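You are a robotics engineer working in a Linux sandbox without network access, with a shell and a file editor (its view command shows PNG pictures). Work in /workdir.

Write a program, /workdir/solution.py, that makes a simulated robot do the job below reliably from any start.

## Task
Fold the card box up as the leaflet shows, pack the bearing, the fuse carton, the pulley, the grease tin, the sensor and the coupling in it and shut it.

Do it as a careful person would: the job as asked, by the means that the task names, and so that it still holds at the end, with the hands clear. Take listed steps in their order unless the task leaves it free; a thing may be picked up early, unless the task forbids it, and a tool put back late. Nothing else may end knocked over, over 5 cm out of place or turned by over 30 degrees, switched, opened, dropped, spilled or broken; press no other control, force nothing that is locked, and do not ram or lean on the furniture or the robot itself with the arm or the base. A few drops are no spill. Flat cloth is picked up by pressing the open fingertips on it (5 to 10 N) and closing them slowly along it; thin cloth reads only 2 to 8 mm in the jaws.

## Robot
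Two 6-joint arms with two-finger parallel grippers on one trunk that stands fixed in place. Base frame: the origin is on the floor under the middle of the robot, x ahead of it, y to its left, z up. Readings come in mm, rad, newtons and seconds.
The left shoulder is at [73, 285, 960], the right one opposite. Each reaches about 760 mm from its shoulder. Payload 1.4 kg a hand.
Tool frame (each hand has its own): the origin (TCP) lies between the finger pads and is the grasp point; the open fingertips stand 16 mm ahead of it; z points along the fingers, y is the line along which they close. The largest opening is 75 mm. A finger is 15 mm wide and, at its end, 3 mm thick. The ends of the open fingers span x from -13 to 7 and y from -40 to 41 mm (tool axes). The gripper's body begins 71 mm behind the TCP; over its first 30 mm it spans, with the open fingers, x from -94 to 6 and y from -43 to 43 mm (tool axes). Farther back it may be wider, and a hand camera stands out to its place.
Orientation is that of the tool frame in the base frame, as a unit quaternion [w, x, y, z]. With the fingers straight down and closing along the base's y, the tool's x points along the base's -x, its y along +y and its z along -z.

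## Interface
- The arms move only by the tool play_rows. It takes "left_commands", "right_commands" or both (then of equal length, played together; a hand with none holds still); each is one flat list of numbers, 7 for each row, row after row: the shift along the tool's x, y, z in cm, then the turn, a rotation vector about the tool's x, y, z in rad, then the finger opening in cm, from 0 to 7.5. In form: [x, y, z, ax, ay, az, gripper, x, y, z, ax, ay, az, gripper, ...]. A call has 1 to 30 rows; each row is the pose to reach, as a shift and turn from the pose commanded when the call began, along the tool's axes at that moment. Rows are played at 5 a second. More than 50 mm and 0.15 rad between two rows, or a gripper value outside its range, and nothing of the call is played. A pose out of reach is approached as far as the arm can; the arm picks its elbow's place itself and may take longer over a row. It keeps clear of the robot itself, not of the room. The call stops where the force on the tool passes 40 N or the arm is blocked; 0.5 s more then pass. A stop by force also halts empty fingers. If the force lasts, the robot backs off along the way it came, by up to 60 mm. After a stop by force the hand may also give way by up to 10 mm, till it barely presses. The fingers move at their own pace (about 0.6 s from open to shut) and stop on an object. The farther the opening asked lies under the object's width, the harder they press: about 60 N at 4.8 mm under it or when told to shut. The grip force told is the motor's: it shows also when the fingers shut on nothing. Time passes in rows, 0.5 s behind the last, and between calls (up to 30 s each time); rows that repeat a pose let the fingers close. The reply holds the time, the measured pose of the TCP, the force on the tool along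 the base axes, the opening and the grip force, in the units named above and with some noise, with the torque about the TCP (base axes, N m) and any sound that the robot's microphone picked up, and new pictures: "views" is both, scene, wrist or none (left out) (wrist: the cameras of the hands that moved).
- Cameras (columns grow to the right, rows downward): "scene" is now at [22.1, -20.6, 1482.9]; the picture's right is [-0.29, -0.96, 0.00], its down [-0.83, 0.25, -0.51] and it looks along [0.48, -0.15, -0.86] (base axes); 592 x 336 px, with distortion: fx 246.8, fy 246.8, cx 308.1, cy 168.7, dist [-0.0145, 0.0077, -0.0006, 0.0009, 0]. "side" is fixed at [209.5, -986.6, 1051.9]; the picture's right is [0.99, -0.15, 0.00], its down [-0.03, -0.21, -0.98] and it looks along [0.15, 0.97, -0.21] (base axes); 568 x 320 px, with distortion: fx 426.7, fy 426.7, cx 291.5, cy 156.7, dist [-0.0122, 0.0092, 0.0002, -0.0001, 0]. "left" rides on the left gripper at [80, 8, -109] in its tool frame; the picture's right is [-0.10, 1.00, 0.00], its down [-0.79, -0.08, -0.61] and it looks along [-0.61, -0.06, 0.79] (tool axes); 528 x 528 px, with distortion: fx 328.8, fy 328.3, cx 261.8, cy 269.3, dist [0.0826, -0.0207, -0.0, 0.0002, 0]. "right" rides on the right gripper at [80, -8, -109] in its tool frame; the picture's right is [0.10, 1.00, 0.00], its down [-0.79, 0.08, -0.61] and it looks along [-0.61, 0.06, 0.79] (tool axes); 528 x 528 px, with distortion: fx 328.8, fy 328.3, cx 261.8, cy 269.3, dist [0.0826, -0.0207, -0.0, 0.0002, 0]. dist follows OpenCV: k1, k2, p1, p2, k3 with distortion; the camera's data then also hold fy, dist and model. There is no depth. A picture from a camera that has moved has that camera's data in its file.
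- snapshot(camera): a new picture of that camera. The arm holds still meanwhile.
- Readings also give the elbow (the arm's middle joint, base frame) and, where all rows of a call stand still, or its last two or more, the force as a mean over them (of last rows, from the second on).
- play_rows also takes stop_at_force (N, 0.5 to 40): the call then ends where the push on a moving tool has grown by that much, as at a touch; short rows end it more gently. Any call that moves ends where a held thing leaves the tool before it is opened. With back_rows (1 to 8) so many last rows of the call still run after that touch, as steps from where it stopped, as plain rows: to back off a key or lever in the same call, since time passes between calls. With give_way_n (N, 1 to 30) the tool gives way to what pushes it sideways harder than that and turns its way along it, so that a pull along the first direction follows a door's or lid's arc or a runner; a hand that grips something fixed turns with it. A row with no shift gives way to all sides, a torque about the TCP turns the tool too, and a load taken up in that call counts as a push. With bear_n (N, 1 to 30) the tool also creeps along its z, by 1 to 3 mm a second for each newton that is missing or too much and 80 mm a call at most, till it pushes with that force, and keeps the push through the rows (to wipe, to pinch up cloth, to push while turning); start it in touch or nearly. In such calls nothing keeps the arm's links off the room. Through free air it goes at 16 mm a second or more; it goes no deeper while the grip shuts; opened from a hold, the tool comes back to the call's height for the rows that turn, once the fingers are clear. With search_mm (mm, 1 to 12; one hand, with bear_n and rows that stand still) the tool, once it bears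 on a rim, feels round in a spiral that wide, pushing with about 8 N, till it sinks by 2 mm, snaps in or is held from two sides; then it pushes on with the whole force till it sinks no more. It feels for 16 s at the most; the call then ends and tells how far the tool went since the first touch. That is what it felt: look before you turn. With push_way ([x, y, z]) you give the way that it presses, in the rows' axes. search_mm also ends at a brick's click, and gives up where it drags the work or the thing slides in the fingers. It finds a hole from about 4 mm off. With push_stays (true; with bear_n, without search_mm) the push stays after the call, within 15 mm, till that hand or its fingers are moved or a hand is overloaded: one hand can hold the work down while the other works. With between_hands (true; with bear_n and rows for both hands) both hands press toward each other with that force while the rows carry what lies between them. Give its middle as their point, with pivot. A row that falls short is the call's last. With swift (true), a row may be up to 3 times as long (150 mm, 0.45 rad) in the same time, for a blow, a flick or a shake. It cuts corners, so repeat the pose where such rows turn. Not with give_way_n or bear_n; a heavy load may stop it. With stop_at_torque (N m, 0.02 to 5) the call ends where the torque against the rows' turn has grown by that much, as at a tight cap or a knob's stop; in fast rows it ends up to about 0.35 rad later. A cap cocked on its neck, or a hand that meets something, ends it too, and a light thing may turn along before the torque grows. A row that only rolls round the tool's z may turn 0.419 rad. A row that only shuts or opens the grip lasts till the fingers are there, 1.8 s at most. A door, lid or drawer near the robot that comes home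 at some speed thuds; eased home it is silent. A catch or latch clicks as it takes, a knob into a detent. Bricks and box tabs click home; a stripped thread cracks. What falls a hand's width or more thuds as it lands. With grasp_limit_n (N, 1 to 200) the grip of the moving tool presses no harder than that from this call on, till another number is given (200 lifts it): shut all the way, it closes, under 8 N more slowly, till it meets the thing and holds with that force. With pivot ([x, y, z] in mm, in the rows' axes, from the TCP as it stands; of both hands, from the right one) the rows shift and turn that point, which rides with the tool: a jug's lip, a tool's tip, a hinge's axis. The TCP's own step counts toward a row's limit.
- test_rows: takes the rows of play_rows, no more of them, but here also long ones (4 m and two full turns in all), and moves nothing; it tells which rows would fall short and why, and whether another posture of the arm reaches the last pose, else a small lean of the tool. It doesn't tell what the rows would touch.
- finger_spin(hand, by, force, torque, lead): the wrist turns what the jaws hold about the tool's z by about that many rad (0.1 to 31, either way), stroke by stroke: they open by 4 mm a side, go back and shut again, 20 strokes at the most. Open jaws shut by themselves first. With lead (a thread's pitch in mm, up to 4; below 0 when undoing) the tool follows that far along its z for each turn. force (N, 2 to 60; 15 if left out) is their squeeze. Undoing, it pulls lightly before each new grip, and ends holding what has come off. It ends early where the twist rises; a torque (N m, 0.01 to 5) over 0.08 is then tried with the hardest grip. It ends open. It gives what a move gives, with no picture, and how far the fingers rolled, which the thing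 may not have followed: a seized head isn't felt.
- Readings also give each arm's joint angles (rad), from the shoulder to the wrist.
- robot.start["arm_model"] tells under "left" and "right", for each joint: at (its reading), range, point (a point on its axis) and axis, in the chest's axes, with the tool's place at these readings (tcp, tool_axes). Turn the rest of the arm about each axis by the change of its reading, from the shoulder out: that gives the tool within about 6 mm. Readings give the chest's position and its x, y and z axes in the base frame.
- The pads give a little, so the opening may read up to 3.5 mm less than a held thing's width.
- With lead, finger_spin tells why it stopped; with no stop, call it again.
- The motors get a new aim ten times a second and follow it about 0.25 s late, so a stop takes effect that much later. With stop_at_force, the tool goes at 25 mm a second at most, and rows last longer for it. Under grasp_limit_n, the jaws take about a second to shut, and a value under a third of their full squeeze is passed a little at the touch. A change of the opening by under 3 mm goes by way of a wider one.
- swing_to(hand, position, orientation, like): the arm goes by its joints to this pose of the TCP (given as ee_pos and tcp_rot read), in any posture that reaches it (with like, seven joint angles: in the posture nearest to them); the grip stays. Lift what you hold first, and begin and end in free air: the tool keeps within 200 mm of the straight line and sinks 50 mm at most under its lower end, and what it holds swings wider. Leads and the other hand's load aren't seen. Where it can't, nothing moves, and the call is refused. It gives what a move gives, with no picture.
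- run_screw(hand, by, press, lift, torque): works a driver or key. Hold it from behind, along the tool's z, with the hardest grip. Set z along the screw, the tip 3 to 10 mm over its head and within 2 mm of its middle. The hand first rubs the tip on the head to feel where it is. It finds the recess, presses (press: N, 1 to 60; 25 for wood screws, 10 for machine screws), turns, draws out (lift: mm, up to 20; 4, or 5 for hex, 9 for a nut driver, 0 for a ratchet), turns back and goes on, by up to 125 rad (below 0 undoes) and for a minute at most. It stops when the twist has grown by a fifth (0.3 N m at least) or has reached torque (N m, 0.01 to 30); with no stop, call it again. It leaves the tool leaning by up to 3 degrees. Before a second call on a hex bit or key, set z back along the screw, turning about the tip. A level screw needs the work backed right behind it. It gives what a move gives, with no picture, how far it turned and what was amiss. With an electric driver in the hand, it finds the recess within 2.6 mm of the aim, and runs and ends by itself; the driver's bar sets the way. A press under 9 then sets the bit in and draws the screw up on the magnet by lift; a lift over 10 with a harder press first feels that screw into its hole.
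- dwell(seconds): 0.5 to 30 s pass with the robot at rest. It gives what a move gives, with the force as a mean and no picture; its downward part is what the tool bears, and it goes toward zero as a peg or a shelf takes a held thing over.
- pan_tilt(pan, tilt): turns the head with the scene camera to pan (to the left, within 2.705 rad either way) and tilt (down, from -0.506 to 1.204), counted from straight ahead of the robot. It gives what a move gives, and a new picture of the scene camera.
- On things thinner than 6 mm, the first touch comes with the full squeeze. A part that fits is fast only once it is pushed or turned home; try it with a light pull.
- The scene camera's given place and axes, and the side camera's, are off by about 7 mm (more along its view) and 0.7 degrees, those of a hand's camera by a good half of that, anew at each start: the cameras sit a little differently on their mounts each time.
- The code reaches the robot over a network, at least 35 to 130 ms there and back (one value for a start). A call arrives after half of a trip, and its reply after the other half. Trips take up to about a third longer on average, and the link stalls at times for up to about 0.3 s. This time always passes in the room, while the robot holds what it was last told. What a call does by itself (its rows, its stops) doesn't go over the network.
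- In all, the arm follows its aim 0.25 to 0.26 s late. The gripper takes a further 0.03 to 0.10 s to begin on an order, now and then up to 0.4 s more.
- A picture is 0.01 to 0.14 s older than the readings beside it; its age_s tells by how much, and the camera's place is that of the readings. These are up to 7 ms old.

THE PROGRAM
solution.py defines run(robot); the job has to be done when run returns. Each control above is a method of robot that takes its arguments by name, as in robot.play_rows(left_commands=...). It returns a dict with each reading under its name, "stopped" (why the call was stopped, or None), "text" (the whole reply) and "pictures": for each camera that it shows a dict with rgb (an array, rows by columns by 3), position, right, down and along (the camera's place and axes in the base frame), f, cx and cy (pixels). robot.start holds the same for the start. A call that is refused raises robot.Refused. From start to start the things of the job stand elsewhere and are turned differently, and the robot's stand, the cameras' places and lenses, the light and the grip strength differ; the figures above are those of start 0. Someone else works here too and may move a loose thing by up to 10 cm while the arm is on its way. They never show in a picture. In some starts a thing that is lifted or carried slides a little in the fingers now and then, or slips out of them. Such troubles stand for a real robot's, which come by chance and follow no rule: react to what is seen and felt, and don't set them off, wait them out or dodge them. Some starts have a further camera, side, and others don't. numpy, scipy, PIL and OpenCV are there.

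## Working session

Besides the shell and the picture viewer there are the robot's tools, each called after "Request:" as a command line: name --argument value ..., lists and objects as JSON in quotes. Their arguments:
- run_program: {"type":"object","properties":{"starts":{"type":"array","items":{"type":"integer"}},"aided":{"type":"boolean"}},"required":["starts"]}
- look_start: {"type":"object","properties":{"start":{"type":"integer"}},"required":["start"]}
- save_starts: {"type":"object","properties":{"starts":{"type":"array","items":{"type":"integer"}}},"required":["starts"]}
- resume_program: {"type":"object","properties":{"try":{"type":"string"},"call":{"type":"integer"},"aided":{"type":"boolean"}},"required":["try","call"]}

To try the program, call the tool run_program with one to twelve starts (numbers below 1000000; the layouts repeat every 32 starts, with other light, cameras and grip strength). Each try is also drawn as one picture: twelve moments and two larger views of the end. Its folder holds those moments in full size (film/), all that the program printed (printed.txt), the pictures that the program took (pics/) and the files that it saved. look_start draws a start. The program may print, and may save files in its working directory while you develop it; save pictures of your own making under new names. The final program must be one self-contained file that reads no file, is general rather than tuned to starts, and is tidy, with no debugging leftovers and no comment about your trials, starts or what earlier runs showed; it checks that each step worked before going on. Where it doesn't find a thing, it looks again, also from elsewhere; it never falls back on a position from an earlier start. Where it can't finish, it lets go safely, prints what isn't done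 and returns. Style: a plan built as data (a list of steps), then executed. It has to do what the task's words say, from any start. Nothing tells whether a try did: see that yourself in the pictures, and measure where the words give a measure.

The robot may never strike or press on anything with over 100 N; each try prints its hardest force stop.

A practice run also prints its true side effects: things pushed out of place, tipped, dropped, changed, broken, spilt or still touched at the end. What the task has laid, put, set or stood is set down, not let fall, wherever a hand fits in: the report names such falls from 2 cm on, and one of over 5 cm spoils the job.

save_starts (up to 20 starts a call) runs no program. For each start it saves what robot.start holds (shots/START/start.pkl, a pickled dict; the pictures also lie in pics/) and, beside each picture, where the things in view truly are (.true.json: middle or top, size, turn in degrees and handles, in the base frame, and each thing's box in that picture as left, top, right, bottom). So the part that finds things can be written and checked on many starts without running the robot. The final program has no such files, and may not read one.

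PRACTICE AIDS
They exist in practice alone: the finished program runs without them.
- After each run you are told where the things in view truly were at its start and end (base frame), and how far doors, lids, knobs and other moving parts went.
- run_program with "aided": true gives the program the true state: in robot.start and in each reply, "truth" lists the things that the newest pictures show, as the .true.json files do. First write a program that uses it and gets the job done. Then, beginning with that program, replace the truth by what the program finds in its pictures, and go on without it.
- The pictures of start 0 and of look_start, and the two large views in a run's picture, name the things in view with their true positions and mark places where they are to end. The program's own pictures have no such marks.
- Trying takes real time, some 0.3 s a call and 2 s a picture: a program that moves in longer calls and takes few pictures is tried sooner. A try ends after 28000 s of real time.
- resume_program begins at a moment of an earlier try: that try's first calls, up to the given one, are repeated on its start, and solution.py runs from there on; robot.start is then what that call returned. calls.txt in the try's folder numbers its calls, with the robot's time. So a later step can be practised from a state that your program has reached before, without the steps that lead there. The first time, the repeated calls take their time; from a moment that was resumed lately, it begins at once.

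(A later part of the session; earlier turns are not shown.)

```bash
cd /workdir; cat src/g_fold.py
```

```text
# ---------------------------------------------------------------------------------------------
# Folding. Every fold is one hand's stroke while the other hand holds the base down. A stroke is
# laid out for many tool orientations side by side, and the best one that the arms can make is taken.
# ---------------------------------------------------------------------------------------------
FLEX = .55          # mm that the fingertips give for each newton, unseen by the motors
MOMENT = 1.2        # N mm that it takes to fold a crease, for each mm of its length
CREASE_LENGTH = {'side': 146, 'ear': 43, 'front': 186, 'top': 179, 'inner': 179, 'back': 184, 'lid': 176, 'wing': 132, 'tuck': 165}
NO_FORCE = np.zeros(3)
FINGER_ENDS = fingers(0)[fingers(0)[:, 2] > 12] - [*TIP, 0]


def moment(fold):
    return MOMENT * CREASE_LENGTH[fold.split('_')[0]]


def rest(peak):
    """The angle to which a crease springs back once it has been folded this far."""
    return max(0, .55 * (peak - 11))


def leaning(toward, lean, camera):
    """Tool axes with the wrist leaning that many degrees toward a level direction."""
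    return aim(-(unit(toward) * col(sin(lean)) + EZ * col(cos(lean))), camera)


def finger_balls(p, R, grip):
    return placed(fingers(grip) - [*TIP, 0], p, R)


def extent(R, direction):
    """How far the shut fingertips reach from their middle in a direction."""
    return (apply(inv(R), direction) @ FINGER_ENDS[:, :3].T + FINGER_ENDS[:, 3]).max(-1)


def overlap(balls, panel, angles):
    """How far spheres that lie over a panel reach past its outer face."""
    R, t = panel_poses(angles)[panel]
    local, radius, (low, high) = (balls[..., :3] - t) @ R, balls[..., 3:], BOUNDS[NAMES.index(panel)]
    over = ((local[..., :2] > low[:2] - radius / 2) & (local[..., :2] < high[:2] + radius / 2)).all(-1)
    return np.where(over, local[..., 2] + radius[..., 0], -50).max(-1)


def pinching(hold):
    """Whether a hold pinches a wall, rather than pressing on the base."""
    return bool((hold.p[..., 2] > 20).all())


class Edge:
    """Waypoints for an open gripper that straddles a panel's free edge, with its outer pad on that edge."""

    def __init__(self, fold, angles, radius, places, stiffness):
        self.fold, self.crease, self.radius = fold, Crease(fold, angles), radius
        self.place, self.flip, self.tilt = grid(places, (1, -1), (0, -10, 10, -20, 20, -30, 30, -38, 38))
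        self.cost = np.square(self.tilt / stiffness) + abs(self.place - places[0]) / 100

    def axes(self, lean):
        return leaning(self.crease.out, lean, col(self.flip) * self.crease.along) @ ry(self.tilt)

    def pad(self, tip, lean, opening, force, folds, pace=9.):
        """The waypoint that puts the outer pad's tip at a point."""
        return Way(tip + opening / 2 * self.crease.way(180 - lean), self.axes(lean), opening, force, folds, pace)

    def way(self, angle, beyond, height, force, pace=8.):
        tip = self.crease.at(angle, self.radius, self.place) + beyond * self.crease.out
        tip[:, 2] = np.maximum(tip[:, 2] + height - CARD / 2, 0) + 5 * abs(sin(self.tilt))
        return self.pad(tip, 8, 48., force, {self.fold: angle}, pace)

    def lift(self, start, end, squeeze, sink):
        """The stroke from one angle to another; the pad's tip goes more and more beneath the edge."""
        return [self.way(angle, 0, -max(sink, np.clip(angle / 3 - 8, 0, 13)), np.interp(angle, (0, 9, 40, 80), (.3, 2, 2, 0)) * EZ
                         - np.interp(angle, (29, 60), (squeeze, 1.25 * moment(self.fold) / self.radius)) * self.crease.out, 8 + angle / 8)
                for angle in start + (end - start) * np.linspace(0, 1, 4 + int(min(end, 50) / 6)) ** 1.5]


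class Folder:
    def __init__(self, cell):
        self.cell, self.world = cell, cell.world
        self.holder, self.holding = None, None      # the hand that holds the base, and its waypoint
        self.hand, self.choice = None, None         # the hand that works, and which candidate it follows

    def presses(self, weight, hand):
        """Ways for a hand's shut fingers to press the base down, and what each costs."""
        arm = self.cell.arms[hand]
        Rb, tb = self.world.box()
        outward = (tb - arm.kin.foot) @ Rb
        x, y, tilt, lean, roll = grid((-54, -36, -18, 0, 18, 36, 54), (-44, -22, 0, 22, 44), (-10, 0, 12, 24, 34),
                                      (-26, -14, 0, 14, 26), (-90, -45, 0, 45, 90))
        R = about(EZ, np.arctan2(outward[1], outward[0])) @ ry(-tilt) @ rx(lean) @ rz(roll) @ DOWN
        p, cost = vec(x, y, CARD + extent(R, -EZ)), np.hypot(x, y) / 250 + abs(tilt - 6) / 50 + abs(lean) / 50 + abs(roll) / 400
        if hand == self.holder and not pinching(self.holding):
            p[0], R[0], cost[0] = self.holding.p, self.holding.R, -.3
        q = self.cell.joints(hand, Way(p, R, 0.))
        share = np.minimum(1, .88 * LAG / arm.lag(q, arm.bend(q, -weight * EZ)))
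        return cost + 2 * (1 - share), Way(p, R, 0., -weight * col(share) * EZ), ['base']

    def pinches(self, walls, hand=None):
        """Ways to pinch one of the walls from above, and what each costs."""
        angles = self.world.angles()
        wall, place, flip, tilt = grid(range(len(walls)), (0, -25, 25, -45, 45), (1, -1), (0, -15, 15, -28, 28, -40, 40))
        middle, along, up = (np.array(part)[wall.astype(int)] for part in zip(*[
            (crease.at(angles[name], 30, 0) + 3.4 * EY * (name == 'front'), crease.along, crease.way(angles[name]))
            for name in walls for crease in [Crease(name, angles)]]))
        pinch = Way(middle + col(place) * along, aim(-up, col(flip) * along) @ ry(tilt), 0., -5 * EZ + 0 * up)
        return np.square(tilt / 30) + abs(place) / 150 + wall / 5, pinch, [*walls, *carried_by('front'), 'ear_fl', 'ear_fr']

    def holds(self, hand, kind, ways):
        """The holds of a kind that a hand can keep during a stroke, best first."""
        cell, (cost, hold, touching) = self.cell, kind(hand)
        q, push, strain = cell.solve(hand, [hold, self.braced(hold, max(ways, key=lambda way: np.hypot(*way.force[:2])))])
        good = np.flatnonzero(np.isfinite(strain) & self.steady(hold, ways))
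        good = good[np.argsort(cost[good])]
        balls = cell.arms[hand].body(q[0, good], 30 * pinching(hold))
        keep = cell.room(balls) > 8
        for way in ways[::-4]:
            keep[keep] = cell.card_room(balls[keep], way.folds, touching) > 9
        good = good[keep]
        return cost[good], pick(hold, good), balls[keep], q[0, good] + push[1, good]

    @staticmethod
    def steady(hold, ways):
        """Whether the base stays flat on the table under the held and the working force."""
        weight = -hold.force[..., 2:]
        centres = [(weight * hold.p[..., :2] - way.force[2] * way.p[:2] + way.force[:2] * way.p[2]) / (weight - way.force[2]) for way in ways]
        return (np.abs(centres) < (82, 68)).all((0, -1)) | pinching(hold)

    @staticmethod
    def braced(hold, way):
        """The hold, leaning against the working hand's push."""
        return hold._replace(force=hold.force - .65 * way.force * [1, 1, 0])

    def workable(self, hand, cost, ways, touching):
        """The best few candidates of a stroke that this hand can make."""
        q, push, strain = self.cell.solve(hand, ways)
        cost = cost + strain + .3 * (hand == self.holder)
        order, found = np.argsort(cost)[:np.isfinite(cost).sum()], []
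        while len(order) and len(found) < 30:
            some, order = order[:60], order[60:]
            found += list(some[self.cell.clear(hand, ways, q[:, some], touching)])
        return [(cost[i], hand, i, q[:, i], push[:, i]) for i in found]

    def choose(self, cost, ways, touching, kind, what):
        """The best hand and candidate for a stroke, with a hold of the given kind, if any, for the other hand."""
        arms, holds, best = self.cell.arms, {}, (np.inf,)
        options = sorted((option for hand in HANDS for option in self.workable(hand, cost, ways, touching)), key=lambda o: o[0])
        if options and not kind:
            return *options[0][1:3], None
        for price, hand, i, q, push in options:
            other, these = OTHER[hand], [pick(way, i) for way in ways]
            if price - .3 > best[0]:
                break
            if other not in holds:
                holds[other] = self.holds(other, kind, these)
            prices, hold, balls, told = holds[other]
            swept = thinned(np.array([arms[hand].body(a, way.grip) for a, way in zip(q, these)]))
            commanded = thinned(np.array([body(arms[hand].kin, a, way.grip) for a, way in zip(q + push, these)]))
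            left = np.flatnonzero(self.steady(hold, these))
            while len(left) and price + prices[left[0]] < best[0]:
                some, left = left[:50], left[50:]
                some = some[gap(balls[some, -40:], swept) > 12]
                room = gap(balls[some], swept)
                some, room = some[room > 12], room[room > 12]
                total = price + prices[some] + np.maximum(30 - room, 0) / 30
                total[gap(body(arms[other].kin, told[some], 0), commanded) < 9] = np.inf
                if len(some) and total.min() < best[0]:
                    best = total.min(), hand, i, pick(hold, some[total.argmin()])
        return best[1:]

    def hold(self, hand, way):
        """Press the base down with one hand's shut fingers."""
        cell = self.cell
        if hand == self.holder and np.allclose(way.p, self.holding.p) and np.allclose(way.R, self.holding.R):
            if way.force[2] != self.holding.force[2]:
                cell.move({hand: [way]})
        else:
            self.let_go()
            above = way._replace(p=way.p + (50 if pinching(way) else 25) * EZ, grip=30. * pinching(way), force=NO_FORCE)
            if gap(cell.arms[OTHER[hand]].body(), cell.arms[hand].body(cell.joints(hand, way), 0)) < 50:
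                cell.park(OTHER[hand])
            cell.reach(hand, above)
            if pinching(way):
                cell.move({hand: [above._replace(p=way.p, pace=12), *[way._replace(force=NO_FORCE)] * 3, way]})
            else:
                cell.move({hand: [above._replace(p=way.p + 5 * EZ, pace=10), above._replace(p=way.p, pace=3), way._replace(force=-2 * EZ), way]})
        self.holder, self.holding = hand, way

    def let_go(self):
        if self.holder:
            hand, way, self.holder = self.holder, self.holding._replace(force=NO_FORCE), None
            free = way._replace(grip=30. * pinching(way), pace=13)
            self.cell.move({hand: [way, free, free._replace(p=way.p + 4 * EZ, force=EZ), free._replace(p=way.p + (50 if pinching(way) else 30) * EZ)]})

    def begin(self, cost, ways, touching, kind, what=None):
        """Choose among the candidates, take the hold, and bring the working hand to the first waypoint."""
        if kind and not callable(kind):
            kind = partial(self.presses, kind)
        chosen = self.choose(cost, ways, touching, kind, what)
        if not chosen:
            if what:
                raise Trouble(f'no way to {what} from here')
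            return False
        self.hand, self.choice, hold = chosen
        if hold:
            self.hold(OTHER[self.hand], hold)
        else:
            self.let_go()
            self.cell.park(OTHER[self.hand])
        self.shift = np.zeros(3)
        self.cell.reach(self.hand, pick(ways[0], self.choice))
        return True

    def work(self, *ways):
        plan = {self.hand: [pick(way._replace(p=way.p + self.shift), self.choice) for way in ways]}
        if self.holder:
            plan[self.holder] = [self.braced(self.holding, way) for way in plan[self.hand]]
        self.cell.move(plan)

    def error(self, way):
        """How far the working fingertips are from a waypoint."""
        return self.cell.at(self.hand)[0] - pick(way, self.choice).p - self.shift

    def pry(self, fold, radius, places, squeeze, end, touching):
        """Lift a panel that lies flat: a finger's pad presses on its free edge and takes it up by friction.

        A small lift comes first, which leaves a gap under the edge for a surer hold."""
        edge = Edge(fold, self.world.angles(), radius, places, 16)
        out, small = edge.crease.out, np.degrees(13 / radius)
        above = edge.way(0, 10, 30, NO_FORCE, 15)
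        down = [edge.way(0, 8, 7, NO_FORCE, 12), edge.way(0, 8, 0, NO_FORCE, 2.3), edge.way(0, 8, 0, -2 * EZ), edge.way(0, 8, 0, -5 * EZ)]
        engage = [edge.way(0, 0, 0, -weight * EZ - push * out, 4) for weight, push in ((5, 2), (5, squeeze), (5, squeeze), (2, squeeze))]
        leave = [edge.way(end * .75, 0, -2, -3 * out, 15), edge.way(rest(end), 2, 0, NO_FORCE, 15), edge.way(rest(end), 9, 6, NO_FORCE, 15),
                 edge.way(rest(end), 9, 30, NO_FORCE, 15)]
        self.begin(edge.cost, [above, *down, *engage, *edge.lift(0, end, squeeze, 0), *leave], touching, 20, f'lift the {fold}')
        primed = False
        for attempt in range(8):
            self.work(*down)
            self.feel_table(down[-1])
            lift = edge.lift(0, end if primed else small, squeeze, 0)
            self.work(*engage, *lift)
            self.note('pry', lift[-1])
            if self.error(lift[-1]) @ out < -22:
                self.work(*(edge.way(end, beyond, 12, NO_FORCE, 20) for beyond in (-25, 25)), above)
                primed = False
            elif primed:
                return self.work(*leave)
            else:
                self.cell.call('dwell', seconds=3 + attempt)
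                self.work(edge.way(small * .6, 0, 0, -3 * out), edge.way(0, 0, 2, NO_FORCE), down[0])
                primed = True
        raise Trouble(f'the edge of the {fold} keeps slipping')

    def feel_table(self, way):
        """Lower the stroke till the fingertips bear on the table, and take the height found for its level."""
        for _ in range(4):
            self.note('table', way)
            error = self.error(way)[2]
            if error > -2.2:
                break
            self.shift[2] += error - 1
            self.work(way, way)
        self.shift[2] += error + 1

    def reached(self, fold, force):
        """The angle to which the working fingers, as they stand and bend, have pushed a panel."""
        (p, R), angles = self.cell.at(self.hand), self.world.angles()
        angle = (Crease(fold, angles).angle(p) + 90) % 360 - 90
        for _ in range(8):
            angle += overlap(finger_balls(p - FLEX * force, R, self.cell.arms[self.hand].grip), fold, {**angles, fold: angle})
        return angle

    def push(self, fold, end, radius, places, touching, rounds=3, wait=0):
        """Push a panel round its crease from behind with the shut fingertips."""
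        angles = self.world.angles()
        crease, start = Crease(fold, angles), angles[fold]
        level = abs(crease.axis[2]) < .5
        behind = unit((crease.out if level else -crease.way(.5 * (start + end) + 90)) * [1, 1, 0])
< truncated lines 278-323 >
...  edge = Edge('front', angles, 101.2, (0, -15, 15), 45)
        crease, start = edge.crease, angles['front'] + angles['top'] / 2

        def pinch(angle, lean, grip, push, up=3., pace=9.):
            p = crease.at(angle, 49.2, edge.place) + col(up + 5 * abs(sin(edge.tilt))) * crease.way(90 - lean)
            return Way(p, edge.axes(lean), grip, push * crease.way(angle + 90), {'front': angle, 'top': 90 - lean - angle}, pace)

        entry = [edge.way(start, 9, height, NO_FORCE, 12) for height in (25, -10)]
        rise = edge.lift(start, 76, 5, 10)
        around, grasp = pinch(80, 8, 14., 2), pinch(82, 6, 0., 2)
        carry = [pinch(*row) for row in ((86, -12, 0., 2), (70, -20, 0., -2), (45, -away * .7, 0., -5), (22, -away * .9, 0., -7), (low, -away, 0., -8))]
        back = [pinch(25, -away * .9, 0., -3), pinch(38, -away * .7, 0., 0)]
        leave = [pinch(36, -20, 26., 0), pinch(36, -20, 26., 0, 70, 15)]
        self.begin(edge.cost, [*entry, *rise, around, *carry, *back, *leave], ['front', 'top', 'inner', 'ear_fl', 'ear_fr'], 20, 'raise the front wall')
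        self.work(*entry)
        self.work(*rise)
        self.settle(around, EZ)
        self.note('around', around)
        self.shift[2] = self.cell.here(self.hand).p[2] - pick(around, self.choice).p[2]
        self.work(grasp, grasp)
        self.note('grasp', grasp)
        self.shift[2] = 0
        for w in carry:
            self.work(w)
            self.note('curl', w)
        self.cell.call('dwell', seconds=wait)
        for ways in back, leave:
            self.work(*ways)
            self.note('curl', ways[-1])

    def roll(self):
        """Push the flap over the ears and down with one finger, while the other finger backs the front wall."""
        angles = self.world.angles()
        edge = Edge('front', angles, 0, (0, -12, 12), 45)
        crease, start, bent = edge.crease, angles['front'], angles['top'] + angles['inner']

        def on_flap(front, total, radius):
            hinge = crease.at(front, 49.2, edge.place) + 6.8 * crease.way(front + min(total, 88))
            return hinge + radius * crease.way(front + total) - CARD / 2 * crease.way(front + total + 90)

        def folds(front, total):
            return {'front': max(front, start), 'top': min(total, 88), 'inner': max(total - 88, 0)}

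        def pushing(front, total, force):
            tip = on_flap(front, total, 26) - 3 * crease.way(front + total + 90) - 54 * crease.way(156)
            return edge.pad(tip, 24, 54., vec(0, *force), folds(front, total))

        def rolling(front, total, height, force):
            back = crease.at(front, height, edge.place) - CARD / 2 * crease.way(front + 90)
            _, y, z = (on_flap(front, total, 33) - back)[0]
            return edge.pad(back, np.degrees(np.arctan2(z, y)), np.hypot(y, z), vec(0, *force), folds(front, total), 6.)

        rise = [pushing(start - 8, bent, (0, 0)), pushing(start, bent, (0, 0)), pushing(62, bent + 5, (1, -.5)),
                pushing(76, bent + 12, (2, -1.5)), pushing(86, max(bent + 15, 66), (2, -4))]
        above = rise[0]._replace(p=rise[0].p + 50 * EZ, pace=15)
        def squeezing(lean, gap, grip, height=17, down=0.):
            p = crease.at(90, height, edge.place) + (gap - CARD) / 2 * EY
            return Way(p, edge.axes(lean), grip, vec(0, 2, -down), folds(90, 180), 6.)

        over = [rolling(*row) for row in ((88, 85, 35, (2, -6)), (89, 105, 29, (2, -8)), (89, 125, 24, (2, -7)), (90, 145, 20, (2, -4)))]
        rock = [squeezing(-8, 24, 24.), squeezing(-22, 14, 24.), squeezing(0, 10, 24.), squeezing(0, 10, 24., 65)._replace(force=NO_FORCE, pace=15)]
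        self.begin(edge.cost, [above, *rise, *over, *rock], ['front', 'top', 'inner', 'ear_fr', 'ear_fl'], 18, 'roll the front wall')
        self.work(*rise, *over, rock[0])
        self.cell.heard = ''
        for lean in (-8, -14, -20, -26, 0, -14, -22, -28):
            self.work(squeezing(lean, 14, 3., down=4))
            self.note(f"rock {lean}", rock[0])
            if 'click' in self.cell.heard:
                break
        self.work(*(way._replace(force=NO_FORCE) for way in (squeezing(lean, 14, 24.), *rock[2:])))

    def raise_back(self, tip=13):
        """Tip the box by its front wall, pinch a wing with the other hand, and carry the lid up round the back crease."""
        crease, pivot = Crease('back', self.world.angles()), vec(0, -78, 0)
        side, slope, swing, flip = grid((1, -1), (30, 38, 22), (0, 15, 30, 45), (1, -1))
        out = vec(side * cos(slope), 0, sin(slope))
        R = aim(-out * col(cos(swing)) - EY * col(sin(swing)), col(flip) * EY)
        p = vec(side * 88, 198, CARD / 2) + 15 * out

        def way(angle, share):
            Q = rx(angle)
            return Way(crease.origin + (p - crease.origin) @ Q.T, Q @ R, 0., share * moment('back') / 49 * crease.way(angle + 90), {'back': angle}, 14)

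        def tipped(way):
            return way._replace(p=pivot + (way.p - pivot) @ rx(tip).T, R=rx(tip) @ way.R)

        entry = [tipped(Way(p + vec(side * beyond, 0, height), R, grip, NO_FORCE, {'back': 24}, 12))
                 for beyond, height, grip in ((45, 35, 50.), (45, -12, 50.), (0, -12, 50.), (0, -4, 0.), (0, -4, 0.))]
        arc = [way(*row) for row in ((26, .4), (42, .6), (58, .8), (74, .9), (88, 1.2))]
        back = [way(70, .4), way(53, 0)]
        leave = [back[-1]._replace(p=back[-1].p - beyond * back[-1].R[..., 2], grip=30.) for beyond in (0, 60)]
        self.begin(abs(slope - 30) / 30 + abs(swing - 15) / 60, [*entry[:3], *arc, *leave], ['back', 'lid', 'wing_r', 'wing_l'],
                   partial(self.pinches, ['front']), 'raise the back wall')
        self.cell.move({self.holder: [tipped(self.holding)._replace(force=-2 * EZ)]})
        self.cell.move({self.hand: [pick(way, self.choice) for way in entry]})
        self.note('pinched', entry[-1])
        self.work(*arc[:3])
        self.note('rising', arc[2])
        self.work(*arc[3:])
        self.cell.wait(8)
        self.note('risen', arc[-1])
        self.work(*back, *leave)
        self.world.assume(back=53, lid=0)

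    def twist(self, fold, end, radius, place, posed, flips=(1, -1), tilts=(0, -12, 12, -24, 24), nod=0, lags=((24, 18), (42, 18), (12, 36), (50, 36)), touching=(), weight=12):
        """Fold an upright panel: the fingers fork its top edge and the wrist turns it round its crease.

        The wrist cannot roll all the way with the panel; for the rest the fork is opened wider."""
        angles = self.world.angles()
        start, settled = angles[fold], .59 * end
        flip, tilt, lean = grid(flips, tilts, (0, -7, 7) if not nod else (0,))

        def way(angle, play=1.5, lift=0., pose=posed, push=0., pace=12.):
            crease, facing = Crease(fold, {**angles, **pose}), np.clip(angle, first, end - lag)
            up = crease.along * np.sign(crease.along[2])
            R = aim(-up, col(flip) * crease.way(facing)) @ rx(lean) @ ry(tilt + (nod and (nod - tilt) * np.clip((angle - 50) / 80, 0, 1)))
            return Way(crease.at(angle, radius, place) + lift * up, R, CARD + play + 26 * abs(sin(facing - angle)),
                       push * crease.way(angle + 90), {**pose, fold: angle}, pace)

        for first, lag in lags:
            entry = [way(start, 26, 50, {}, pace=15), way(start, 26, 0, {})]
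            arc = [way(a, push=0 if nod else moment(fold) / radius) for a in (first / 2, *np.linspace(first, end - max(lag, 18), 6), end)]
            back = [way(a) for a in np.linspace(end - 18, settled, 3)]
            leave = [way(settled, 16), way(settled, 16, 50, pace=15)]
            if self.begin(np.square(tilt / 30) + abs(lean) / 14, [*entry, *arc, *leave], [fold, *touching], weight):
                break
        else:
            raise Trouble(f'no way to fold the {fold} from here')
        self.work(*entry, *arc[:2])
        self.note('twisting', arc[1])
        self.work(*arc[2:5])
        self.note('twisting', arc[4])
        self.work(*arc[5:])
        self.cell.wait(8)
        self.note('twisted', arc[-1])
        self.work(*back, *leave)

    def wring(self, fold, end=161, radius=31, place=235):
        """Fold a wing of the raised lid: the fingers pinch it from above and the wrist turns it round its crease."""
        angles = self.world.angles()
        crease, start, settled = Crease(fold, angles), angles[fold], .59 * end
        tilt, ahead = grid((20, 12, 4, 28), (20, 32, 44))

        def way(angle, grip, lead=0., lift=0., pace=12.):
            R = aim(-crease.along, -crease.way(angle + lead)) @ ry(tilt)
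            return Way(crease.at(angle, radius, place + lift), R, grip, NO_FORCE, {fold: np.max(angle), 'tuck': -45 * (np.max(angle) > 125)}, pace)

        first = max(start, 44)
        lead = np.maximum(ahead - start, 0)
        entry = [way(start, 48., lead, 55, 15), way(start, 48., lead)]
        grasp = [way(start + lead / 2, 22., lead / 2), way(start + lead, 0.)]
        arc = [way(angle, 0.) for angle in np.linspace(first + 10, end, 7)]
        back = [way(angle, 0.) for angle in np.linspace(end - 18, settled, 3)]
        leave = [way(settled, 20.), way(settled, 20., 0, 55, 15)]
        self.begin(abs(tilt - 20) / 30 + ahead / 100, [*entry, *arc, *leave], [fold, 'lid', 'tuck'], 16, f'fold the {fold}')
        self.work(*entry, *grasp)
        self.note('pinched', grasp[-1])
        self.work(*arc[:3])
        self.note('wringing', arc[2])
        self.work(*arc[3:])
        self.cell.wait(8)
        self.note('wrung', arc[-1])
        self.work(*back, *leave)

    def bend_tuck(self, end=118):
        """Pinch the tuck and turn it forward; the lid is lowered meanwhile, which spares the wrist."""
        angles = self.world.angles()
        place, flip, tilt = grid((0, -20, 20), (1, -1), (0, -15, 15, -30, 30))
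        slope = angles['back'] + angles['lid']

        def way(tuck, grip, lowered=0., ahead=0., lift=0., pace=12.):
            folds = {'back': angles['back'] - lowered * .55, 'lid': angles['lid'] - lowered * .45, 'tuck': tuck}
            crease = Crease('tuck', {**angles, **folds})
            R = aim(-crease.way(tuck + ahead), col(flip) * EX) @ ry(tilt)
            return Way(crease.at(tuck, 14 + lift + 5 * abs(sin(tilt)), place), R, grip, NO_FORCE, folds, pace)

        start, lowered, settled = angles['tuck'], max(slope - 28, 0), .59 * end
        ahead = max(30 - start, 0)
        entry = [way(start, 60., 0, ahead, 70, 15), way(start, 60., 0, ahead)]
        grasp = [way(start + ahead / 2, 25., 0, ahead / 2), way(start + ahead, 0.)]
        arc = [way(start + ahead + t * (end - start - ahead), 0., t * lowered) for t in np.linspace(0, 1, 6)]
        back = [way(settled + 20, 0., lowered / 2), way(settled, 0., -8)]
        leave = [way(settled, 26.), way(settled, 26., 0, 0, 60, 15)]
        self.begin(np.square(tilt / 30) + abs(place) / 100, [*entry, *arc, *back, *leave], ['tuck', 'lid'], 14, 'bend the tuck')
        self.work(*entry, *grasp, grasp[-1])
        self.note('pinched', grasp[-1])
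        self.work(*arc)
        self.cell.wait(6)
        self.note('bent', arc[-1])
        self.work(*back, *leave)

    def hem_tuck(self):
        """Straddle the top of the lid, plough the tuck down with the front finger, and squeeze it flat."""
        angles = self.world.angles()
        crease = Crease('tuck', angles)
        place, flip, tilt = grid((0, -20, 20), (1, -1), (0, -12, 12, -24, 24))
        R = aim(-crease.out, col(flip) * EX) @ ry(tilt)

        def way(depth, behind, ahead, push, tuck, grip=None, pace=7.):
            p = crease.at(0, -depth, place) + (ahead - behind) / 2 * crease.up
            return Way(p, R, ahead + behind if grip is None else grip, -push * crease.out, {'tuck': tuck}, pace)

        start = angles['tuck']
        entry = [way(-65, 16, 26, 0, start, pace=15), way(-22, 16, 26, 0, start)]
        plough = [way(-8, 16, 26, 3, 75), way(2, 16, 26, 7, 95), way(9, 14, 26, 8, 108), way(14, 3, 24, 8, 120), way(26, 3, 22, 6, 140), way(36, 3, 20, 3, 155)]
        squeeze = way(36, 1.5, 4.5, 0, 177, 0.)
        leave = [way(36, 6, 24, 0, 150), way(20, 10, 40, 0, 110), way(-40, 14, 40, 0, 104, pace=15)]
        self.begin(np.square(tilt / 30) + abs(place) / 100, [*entry, *plough, squeeze, *leave], ['tuck', 'lid'], 14, 'flatten the tuck')
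        self.work(*entry)
        for w in plough:
            self.work(w)
            self.note('plough', w)
        self.work(squeeze, squeeze, squeeze)
        self.cell.wait(10)
        self.note('squeezed', squeeze)
        self.work(*leave)

    def carry(self, poses, walls=('front', 'side_r', 'side_l')):
        """Slide the box over the table through poses (x, y, turn), holding it by a wall."""
        Rb, tb = self.world.box()
        cost, pinch, touching = self.pinches(walls)
        pinch = pinch._replace(force=NO_FORCE)
        slide = []
        for *place, yaw in poses:
            Q, t = Rb.T @ rz(yaw), (vec(*place, tb[2]) - tb) @ Rb
            slide.append(Way(pinch.p @ Q.T + t + EZ, Q @ pinch.R, 0., NO_FORCE, None, 16))
        entry = [pinch._replace(p=pinch.p + height * EZ, grip=30., pace=12) for height in (55, 0)]
        leave = [slide[-1]._replace(p=slide[-1].p + height * EZ, grip=30.) for height in (0, 55)]
        self.begin(cost, [*entry, *slide, *leave], touching, 0, 'slide the box')
        self.work(*entry, pinch, pinch)
        self.note('pinched', pinch)
        self.work(*slide, slide[-1])
        self.note('slid', slide[-1])
        self.work(*leave)
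        self.world.x[[30, 31, 35]] = *poses[-1][:2], np.radians(poses[-1][2])

    def drag(self, poses):
        """Slide the box over the table through poses (x, y, turn), with the open fingertips pressed on its base."""
        Rb, tb = self.world.box()
        x, y, tilt, roll = grid((0, -25, 25), (0, -25, 25), (0, -15, 15, -30, 30), range(0, 360, 20))
        R = rz(roll) @ DOWN @ ry(tilt)
        press = Way(vec(x, y, CARD + extent(R, -EZ)), R, 66., -13 * EZ, pace=3)
        slide, last = [], np.zeros(3)
        for *place, yaw in poses:
            Q, t = Rb.T @ rz(yaw), (vec(*place, tb[2]) - tb) @ Rb
            slide.append(Way(press.p @ Q.T + t, Q @ R, 66., press.force + 4.8 * (t - last) / (np.linalg.norm(t - last) + 1), None, 14))
            last = t
        above = press._replace(p=press.p + 60 * EZ, force=NO_FORCE, pace=15)
        free = slide[-1]._replace(force=NO_FORCE)
        self.begin(np.hypot(x, y) / 100 + abs(tilt) / 60, [above, press, *slide], ['base'], 0, 'slide the box')
        self.work(above._replace(p=press.p + 6 * EZ), press._replace(force=NO_FORCE), press._replace(force=-2 * EZ), press, *slide, free._replace(force=press.force))
        self.note('slid', free)
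        self.work(free, free._replace(p=free.p + 4 * EZ, force=EZ), free._replace(p=free.p + 60 * EZ))
        self.world.x[[30, 31, 35]] = *poses[-1][:2], np.radians(poses[-1][2])

    def note(self, *what):
        pass
```

```bash
cd /workdir; sed -n 268,326p src/g_fold.py; cat src/h_pack.py; cat dev/x_dev.py; cat dev/stations.py; cat dev/fake.py
```

```text
        for _ in range(8):
            angle += overlap(finger_balls(p - FLEX * force, R, self.cell.arms[self.hand].grip), fold, {**angles, fold: angle})
        return angle

    def push(self, fold, end, radius, places, touching, rounds=3, wait=0):
        """Push a panel round its crease from behind with the shut fingertips."""
        angles = self.world.angles()
        crease, start = Crease(fold, angles), angles[fold]
        level = abs(crease.axis[2]) < .5
        behind = unit((crease.out if level else -crease.way(.5 * (start + end) + 90)) * [1, 1, 0])
        first = max(start - 14, 6) if level else start - 14
        leans, swings = ((25, 35, 45), (-55, -30, 0, 30, 55)) if level else ((4, 14, 28), range(-135, 181, 45))
        place, lean, swing, roll = grid(places, leans, swings, range(0, 360, 45))
        R = leaning(rz(swing) @ behind, lean, rz(roll) @ behind)

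        def way(angle, share, pace=9.):
            ahead = crease.way(angle + 90)
            p = crease.at(angle, radius, place) - ahead * col(CARD / 2 + extent(R, ahead))
            if not level or angle > 70:
                p -= ahead * col(np.maximum(0, overlap(finger_balls(p, R, 0), fold, {**angles, fold: angle})))
            p[:, 2] = np.maximum(p[:, 2], 4 + extent(R, -EZ))
            return Way(p, R, 0., ahead * share * moment(fold) / radius, {fold: max(angle, start)}, pace)

        arc = [way(a, np.clip((a - start + 5) / 20, 0, 1), 12) for a in np.linspace(first, end - 7, 2 + int((end - first) / 16))]
        entry = arc[0]._replace(p=arc[0].p + (crease.out * 28 if level else -crease.way(first + 90) * 6), force=NO_FORCE, pace=15)
        settled = max(rest(end), start)
        leave = [way(a, share, 20)._replace(folds={fold: max(a, settled)})
                 for a, share in zip(np.linspace(end, settled - 14, 5)[1:], (.6, .3, 0, 0))]
        leave.append(leave[-1]._replace(p=leave[-1].p + 40 * EZ + 10 * behind))
        shank = (crease.at(end, radius, place) - way(end, 1).p) @ crease.way(end + 90) - extent(R, crease.way(end + 90))
        cost = abs(place - places[0]) / 100 + .3 * (roll % 180 != 90) + shank / 8 \
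            + (abs(lean - 35) / 40 + abs(swing) / 80 if level else abs(lean - 8) / 40)
        self.begin(cost, [entry._replace(p=entry.p + 40 * EZ), entry, *arc, way(end, 1), *leave], touching,
                   20 if level else 12, f'fold the {fold}')
        self.work(entry, *arc)
        aimed = end - 7
        for _ in range(rounds):
            short = end - self.reached(fold, arc[-1].force)
            self.note(f'short {short:.1f}', way(aimed, 1))
            if short < 1.5:
                break
            aimed += min(short, 12)
            self.work(way(aimed, 1))
        self.cell.wait(wait)
        self.note(f'reached {self.reached(fold, arc[-1].force):.1f}', way(aimed, 1))
        self.work(*leave)

    def settle(self, way, axes=(1, 1, 1)):
        """Go to a waypoint, and make good what the arm falls short of it."""
        self.work(way)
        self.work(way._replace(p=way.p - np.clip(self.error(way), -8, 8) * axes))

    def curl(self, away=36, low=5, wait=10):
        """Raise the front wall by its flap, pinch the flap, and carry it back down so that the wall top is creased."""
        angles = self.world.angles()
        edge = Edge('front', angles, 101.2, (0, -15, 15), 45)
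        crease, start = edge.crease, angles['front'] + angles['top'] / 2

        def pinch(angle, lean, grip, push, up=3., pace=9.):


# ---------------------------------------------------------------------------------------------
# Packing
# ---------------------------------------------------------------------------------------------
Part = namedtuple('Part', 'length width height slot')
PARTS = {
    'bearing': Part(42, 42, 16, (-52, 37)),
    'fuse carton': Part(52, 34, 18, (-48, -22)),
    'pulley': Part(38, 38, 20, (0, 42)),
    'grease tin': Part(44, 44, 19, (52, 36)),
    'sensor': Part(52, 28, 18, (48, -24)),
    'coupling': Part(30, 30, 22, (0, -20)),
}
GRASP_HEIGHT = 5.   # of the fingertips over what the part stands on


def part_balls(name):
    """A part as spheres, about the middle of its foot."""
    length, width, height, _ = PARTS[name]
    if length == width:
        around = np.arange(0, 360, 30)
        return np.vstack([vec(0, 0, height / 2, height / 2), vec(*(length - height) / 2 * np.array([cos(around), sin(around)]), height / 2, height / 2)])
    x, y = grid(np.linspace(-1, 1, 4) * (length - height * .8) / 2, np.linspace(-1, 1, 3) * (width - height * .8) / 2)
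    return vec(x, y, height / 2, height / 2)


class Packer:
    def __init__(self, cell):
        self.cell, self.world = cell, cell.world
        self.lying = {}     # name: (foot, turn) in the base frame, of the parts outside the box
        self.packed = {}    # the same in the box frame, of those inside

    def others(self, name):
        """Spheres of all the other parts, in the base frame."""
        poses = {**self.lying, **{n: (self.cell.to_base(p, rz(0))[0], yaw + self.world.pose[2]) for n, (p, yaw) in self.packed.items()}}
        return np.vstack([[0, 0, -1e4, 1], *(placed(part_balls(n), p, rz(yaw)) for n, (p, yaw) in poses.items() if n != name)])

    def best(self, hand, name, foot, yaw, cost, grasp, play):
        """The roomiest of many poses of a part (base frame) for a hand with this grasp: cost, index and waypoint."""
        cell, arm, (side, tilt), others = self.cell, self.cell.arms[hand], grasp, self.others(name)
        R = rz(yaw + side) @ DOWN @ ry(tilt)
        way = Way(*cell.to_box(foot + (GRASP_HEIGHT + 5 * abs(sin(tilt))) * EZ, R), PARTS[name][side % 180 == 0] + play, pace=14)
        q, _, strain = cell.solve(hand, [way, way._replace(p=way.p + 30 * EZ), way._replace(p=way.p + 65 * EZ)])
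        good = np.flatnonzero(np.isfinite(strain))
        if not len(good):
            return np.inf, None, None
        balls, part = arm.body(q[:, good], way.grip), placed(part_balls(name), foot[good], rz(yaw[good]))
        room = np.min([gap(balls[0], others), gap(part, others), cell.room(balls).min(0), cell.card_room(balls, {}, ['base']).min(0)], 0)
        total = np.where(room > -2, cost[good] + strain[good] + np.square(np.maximum(10 - room, 0) / 6), np.inf)
        return total.min(), good[total.argmin()], pick(way, good[total.argmin()])

    def plan(self, name, feet, yaws, cost):
        """The best hand and grasp to take a part from where it lies to one of many poses."""
        foot, yaw = self.lying[name]
        round_ = PARTS[name].length == PARTS[name].width
        turns = yaw + np.arange(0, 360, 10 if round_ else 360)
        best = (np.inf,)
        for tilt, hand, side in product((0, 10, -10, 20, 28, 35, 42), HANDS[::-1], (0,) if round_ else (0, 180, 90, 270)):
            price = abs(tilt) / 40 + (side % 180) / 120
            if price < best[0]:
                first, j, take = self.best(hand, name, foot + 0 * col(turns), turns, 0 * turns, (side, tilt), 18)
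                if price + first < best[0]:
                    second, i, put = self.best(hand, name, feet, yaws, cost, (side, tilt), 7)
                    best = min(best, (price + first + second, hand, take, put, i), key=lambda plan: plan[0])
        return best

    def pack(self, name):
        x, y, yaw = grid((0, -5, 5), (0, -6, 6), range(0, 360, 15))
        feet, cost = vec(*PARTS[name].slot, CARD) + vec(x, y, 0), np.hypot(x, y) / 20
        if PARTS[name].length != PARTS[name].width:
            cost += abs(sin(yaw))
        plan = self.plan(name, self.cell.to_base(feet, rz(0))[0], yaw + self.world.pose[2], cost)
        if not np.isfinite(plan[0]):
            raise Trouble(f'no way to pack the {name}')
        print(name, plan[:2], plan[2].R[:, 2], plan[3].p, plan[3].R[:, 0])
        self.transfer(name, *plan[1:4])
        self.packed[name] = feet[plan[4]], yaw[plan[4]]
        del self.lying[name]

    def transfer(self, name, hand, take, put):
        cell, arm = self.cell, self.cell.arms[hand]
        raised = lambda way, height, grip, pace=14: way._replace(p=way.p + height * EZ, grip=grip, pace=pace)
        cell.park(OTHER[hand])
        cell.reach(hand, raised(take, 45, take.grip))
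        cell.move({hand: [raised(take, 10, take.grip), raised(take, 0, take.grip, 5)]})
        cell.move({hand: [raised(take, 0, 0.)] * 5}, grasp_limit_n=25)
        print(' took', arm.width, cell.at(hand)[0] - take.p)
        cell.move({hand: [raised(take, 8, 0., 5), raised(take, 65, 0.)]})
        cell.travel(hand, cell.joints(hand, raised(put, 65, 0.)), 0., part_balls(name))
        cell.move({hand: [raised(put, 10, 0.), raised(put, -1, 0., 4)]})
        print(' put', arm.width, cell.at(hand)[0] - put.p)
        cell.move({hand: [put, put, raised(put, 25, put.grip, 8), raised(put, 65, put.grip)]}, grasp_limit_n=200)


import pickle, os, sys, time
from PIL import Image
np.set_printoptions(precision=1, suppress=True, linewidth=200)
TRUTH = {'side_r': 'right side', 'side_l': 'left side', 'ear_fr': 'right front ear', 'ear_fl': 'left front ear', 'ear_br': 'right back ear', 'ear_bl': 'left back ear', 'front': 'front wall', 'top': 'wall top', 'inner': 'inner wall', 'back': 'back wall', 'lid': 'lid', 'wing_r': 'right lid wing', 'wing_l': 'left lid wing', 'tuck': 'lid flap'}
SHORT = {'card box ' + v: k for k, v in TRUTH.items()}


class Dev(Cell):
    calls = 0; truth = []; bias = None; mute = ('ear_br', 'ear_bl')

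    def call(self, name, **kw):
        r = super().call(name, **kw); self.calls += 1
        extra = [l for l in r['text'].split('\n') if not l.startswith(('time_s', 'left_', 'right_', 'chest', 'head pan', 'taken', 'stops so')) and 'joints allow' not in l]
        if extra: print('   !!', self.calls, extra)
        self.truth = r.get('truth', [])
        if 'time_s' in r: self.time = r['time_s']
        return r

    def stopped(self, arms):
        print('   stop:', [(a.hand, a.force, felt(self, a.hand), a.width) for a in arms])

    def true_box(self):
        b = [t for t in self.truth if t['name'] == 'card box']
        return b and vec(*b[0]['centre'][:2], np.radians(b[0]['yaw'])).tolist()

    def oracle(self):
        for t in self.truth:
            if t['name'] in SHORT: self.world.x[ANGLE.start + FOLDS.index(SHORT[t['name']])] = np.radians(t['now'])
        b = self.true_box()
        if b:
            if self.bias is None: self.bias = self.world.x[[30, 31, 35]] - b
            self.world.x[[30, 31, 35]] = self.bias + b

    def told(self):
        out = {SHORT.get(t['name'], t['name']): round(t['now']) for t in self.truth if 'now' in t and abs(t['now']) > 1.5 and SHORT.get(t['name']) not in self.mute}; out = dict(sorted(out.items()))
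        b = [t for t in self.truth if t['name'] == 'card box']
        return str(out).replace("'", '') + (f" box {[int(v) for v in b[0]['centre']]} {b[0]['yaw']:.0f} {b[0]['tilt']}" if b else '')

    def mark(self, name='', folder=None):
        print('MARK', self.calls, name, 't', self.time, self.told())
        keep = dict(calls=self.calls, x=self.world.x.copy(), P=self.world.P.copy(), kin={h: self.world.kin[h].__dict__ for h in HANDS}, bias=self.bias, obstacles=self.obstacles,
                    arms={h: {k: v for k, v in a.__dict__.items() if k not in ('world', 'kin')} for h, a in self.arms.items()},
                    hold=folder and (folder.holder, folder.holding and tuple(folder.holding)))
        pickle.dump(keep, open(f'state_{self.calls}.pkl', 'wb'))

    @classmethod
    def resume(cls, robot, path):
        d = pickle.load(open(path, 'rb')); c = cls.__new__(cls); c.robot = robot; c.reply = robot.start; c.heard = ''
        kin = {}
        for h in HANDS: kin[h] = Kinematics.__new__(Kinematics); kin[h].__dict__.update(d['kin'][h])
        c.world = World(kin); c.world.x, c.world.P = d['x'], d['P']; c.calls = d['calls']; c.arms = {}; c.bias = d.get('bias')
        c.obstacles = d.get('obstacles', np.array([[0, 0, -1e4, 1.]])); c.truth = robot.start.get('truth', []); c.time = 0
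        for h in HANDS:
            a = c.arms[h] = Arm.__new__(Arm); a.__dict__.update(d['arms'][h]); a.world = c.world; a.kin = kin[h]
        f = DevFolder(c)
        if d.get('hold') and d['hold'][0]: f.holder, f.holding = d['hold'][0], Way(*d['hold'][1])
        return c, f

    def look(self, camera):
        r = self.call('snapshot', camera=camera); d = r['pictures'][camera]
        a = self.arms.get(camera)
        pic = Picture(camera, d, a.q.copy() if a else None, a.slack if a else None)
        Image.fromarray(d['rgb']).save(f'p{self.calls:03d}_{camera}.png')
        pickle.dump(dict(camera=camera, data=d, joints=pic.joints, slack=pic.slack, truth=r.get('truth'), x=self.world.x.copy(), P=self.world.P.copy(), q={h: a.q.copy() for h, a in self.arms.items()}, width={h: a.width for h, a in self.arms.items()}, kin={h: self.world.kin[h].__dict__ for h in HANDS}), open(f'p{self.calls:03d}_{camera}.pkl', 'wb'))
        return pic


def felt(c, hand):
    a = c.arms[hand]; J = a.kin.levers(a.q)
    return c.world.box()[0].T @ np.linalg.lstsq(J / STIFFNESS[:, None] / FRICTION[:, None], (a.told - a.q - a.lead) / FRICTION, rcond=None)[0]


class DevFolder(Folder):
    def note(self, what, way):
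        c = self.cell; print(f' {c.calls} {what} {self.hand} at', c.at(self.hand)[0], 'err', self.error(way), 'felt', felt(c, self.hand), f'w {c.arms[self.hand].width:.1f}', c.told())

    def choose(self, cost, ways, touching, weight, what):
        t = time.time()
        chosen = super().choose(cost, ways, touching, weight, what)
        if not chosen: self.why(ways, touching, weight); return chosen
        hand, i, h = chosen
        w = pick(ways[2], i); n = lambda v: np.round(v).astype(int)
        print(f'> {what}: {hand} cost {cost[i]:.2f} p', n(w.p), 'z', n(w.R[:, 2] * 100), 'x', n(w.R[:, 0] * 100), *(('hold', n(h.p), n(h.R[:, 2] * 100), n(h.R[:, 0] * 100), n(h.force[2])) if h else ()), f'{time.time() - t:.1f}s')
        return hand, i, h

    def why(self, ways, touching, weight):
        from collections import Counter
        c = self.cell; Rb, tb = c.world.box()
        for hand in HANDS:
            n = Counter(); arm = c.arms[hand]; q, push, strain = c.solve(hand, ways); alive = np.ones(len(strain), bool)
            def kill(mask, name):
                k = int((alive & mask).sum()); alive[mask] = False
                if k: n[name] += k
            for i, way in enumerate(ways): kill(arm.joints(*c.to_base(way.p + 0 * q[i, :, :3], way.R))[1] < .06, f'ik{i}')
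            kill(arm.lag(q, push).max(0) > LAG, 'bend'); kill(~np.isfinite(strain), 'bentik')
            for i, way in enumerate(ways):
                b = arm.body(q[i], way.grip); kill(c.room(b) < 8, f'room{i}'); b = placed(b[:, :-4], -tb @ Rb, Rb.T)
                if way.folds is None: continue
                for bounds, (name, (R, t)) in zip(BOUNDS, panel_poses({**c.world.angles(), **way.folds}).items()):
                    g = block_gaps((b[..., :3] - t) @ R, *bounds) - b[..., 3]
                    if name not in touching: kill(g[:, :2 * len(FINGER)].min(1) < 3, f'{i}:{name}:finger')
                    kill(g[:, 2 * len(FINGER):].min(1) < 3, f'{i}:{name}:body')
            print(hand, dict(n), 'ok', alive.sum(), 'holds', alive.any() and weight and len(self.holds(OTHER[hand], weight, [pick(w, alive.argmax()) for w in ways])[0]))
"""Which box poses suit which strokes."""
import sys, pickle, runpy, time, numpy as np
G = runpy.run_path('/workdir/solution.py'); globals().update({k: v for k, v in G.items() if not k.startswith('__')})
st = pickle.load(open('/workdir/shots/30/start.pkl', 'rb'))
class R: start = st
class Found(Exception): pass
class Probe(Folder):
    quick = True
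    def begin(self, cost, ways, touching, weight, what=None):
        if weight and not callable(weight): weight = partial(self.presses, weight)
        if self.quick:
            o = sorted((o for h in HANDS for o in self.workable(h, cost, ways, touching)), key=lambda o: o[0])
            if o: raise Found(f'{o[0][1][0].upper()}{o[0][0]:.1f}/{len(o)}')
        else:
            ch = self.choose(cost, ways, touching, weight, what)
            if ch: raise Found(f'{ch[0][0].upper()}{cost[ch[1]]:.1f}')
        if what: raise Trouble
def probe(pose, angles, op, quick=True):
    c = Cell(R); c.world.x[[30, 31, 35]] = pose[0], pose[1], np.radians(pose[2])
    for k, v in angles.items(): c.world.x[ANGLE.start + FOLDS.index(k)] = np.radians(v)
    f = Probe(c); f.quick = quick
    try: op(f)
    except Found as e: return str(e)
    except Trouble: return '-'
def table(name, angles, op, xs, ys, yaws, quick=True):
    print(name, 'columns: yaw', yaws)
    for x in xs:
        for y in ys: print(f'  {x} {y}:', ' '.join(f'{probe((x, y, a), angles, op, quick):>8}' for a in yaws), flush=True)
BODY = dict(side_r=90, side_l=90, ear_fr=90, ear_fl=90, ear_br=83, ear_bl=83, front=90, top=83, inner=96)
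UP = dict(BODY, back=53, lid=6)
"""Dry run of solution.py on a robot that follows its commands."""
import sys, os, re, pickle, runpy, numpy as np, time
os.makedirs('/tmp/dry', exist_ok=True); os.chdir('/tmp/dry')
G = runpy.run_path('/workdir/solution.py'); globals().update({k: v for k, v in G.items() if not k.startswith('__')})
st = pickle.load(open(f'/workdir/shots/{sys.argv[1]}/start.pkl', 'rb'))
class Fake:
    start = st; t = 0
    def reply(self):
        c = Fake.cell; r = dict(time_s=round(self.t, 1), text='time_s', stopped=None, pictures=st['pictures'], truth=[])
        for h, a in c.arms.items():
            q = np.zeros(7); q[a.kin.JOINTS] = a.goal
            r.update({h + '_joint angles': q, h + '_ee_pos': a.kin.forward(a.goal)[0], h + '_grip_width': a.grip, h + '_wrist_force': np.zeros(3), h + '_grasp_force': 0})
        return r
    def play_rows(self, **kw):
        rows = [np.reshape(v, (-1, 7)) for k, v in kw.items() if k.endswith('commands')]; self.t += .2 * len(rows[0]) + .65; return self.reply()
    def __getattr__(self, n): return lambda **kw: self.reply()
D = G['Dev']; call = D.call
def spy(self, n, **kw): Fake.cell = self; return call(self, n, **kw)
D.call = spy
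F = G['Folder']
if hasattr(F, 'push'):
    pry, push = F.pry, F.push
    def setang(self, fold, a): self.world.x[ANGLE.start + FOLDS.index(fold)] = np.radians(a)
    def pry2(self, fold, r, pl, sq, end, *a, **k): o = pry(self, fold, r, pl, sq, end, *a, **k); setang(self, fold, rest(end)); return o
    def push2(self, fold, end, *a, **k): push(self, fold, end, *a, **k); setang(self, fold, rest(end))
    F.push = push2; F.pry = pry2
    roll = F.roll
    def roll2(self): roll(self); [setang(self, n, 90) for n in 'front top inner side_l side_r ear_fl ear_fr'.split()]
    F.roll = roll2
    twist = F.twist
    def twist2(self, fold, end, *a, **k): twist(self, fold, end, *a, **k); setang(self, fold, .59 * end)
    F.twist = twist2
    rb = F.raise_back
    def rb2(self, *a, **k): rb(self, *a, **k); setang(self, 'back', 53); setang(self, 'lid', 10)
    F.raise_back = rb2
    wr = F.wring
    def wr2(self, fold, *a, **k): wr(self, fold, *a, **k); setang(self, fold, 95)
    F.wring = wr2
    bt, ht = F.bend_tuck, F.hem_tuck
    def bt2(self): bt(self); setang(self, 'tuck', 69)
    def ht2(self): ht(self); setang(self, 'tuck', 104)
    F.bend_tuck, F.hem_tuck = bt2, ht2
    curl = F.curl
    def curl2(self, *a, **k): curl(self, *a, **k); setang(self, 'front', 46); setang(self, 'top', 46)
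    F.curl = curl2
t = time.time(); G['run'](Fake()); print('cpu', time.time() - t)
```

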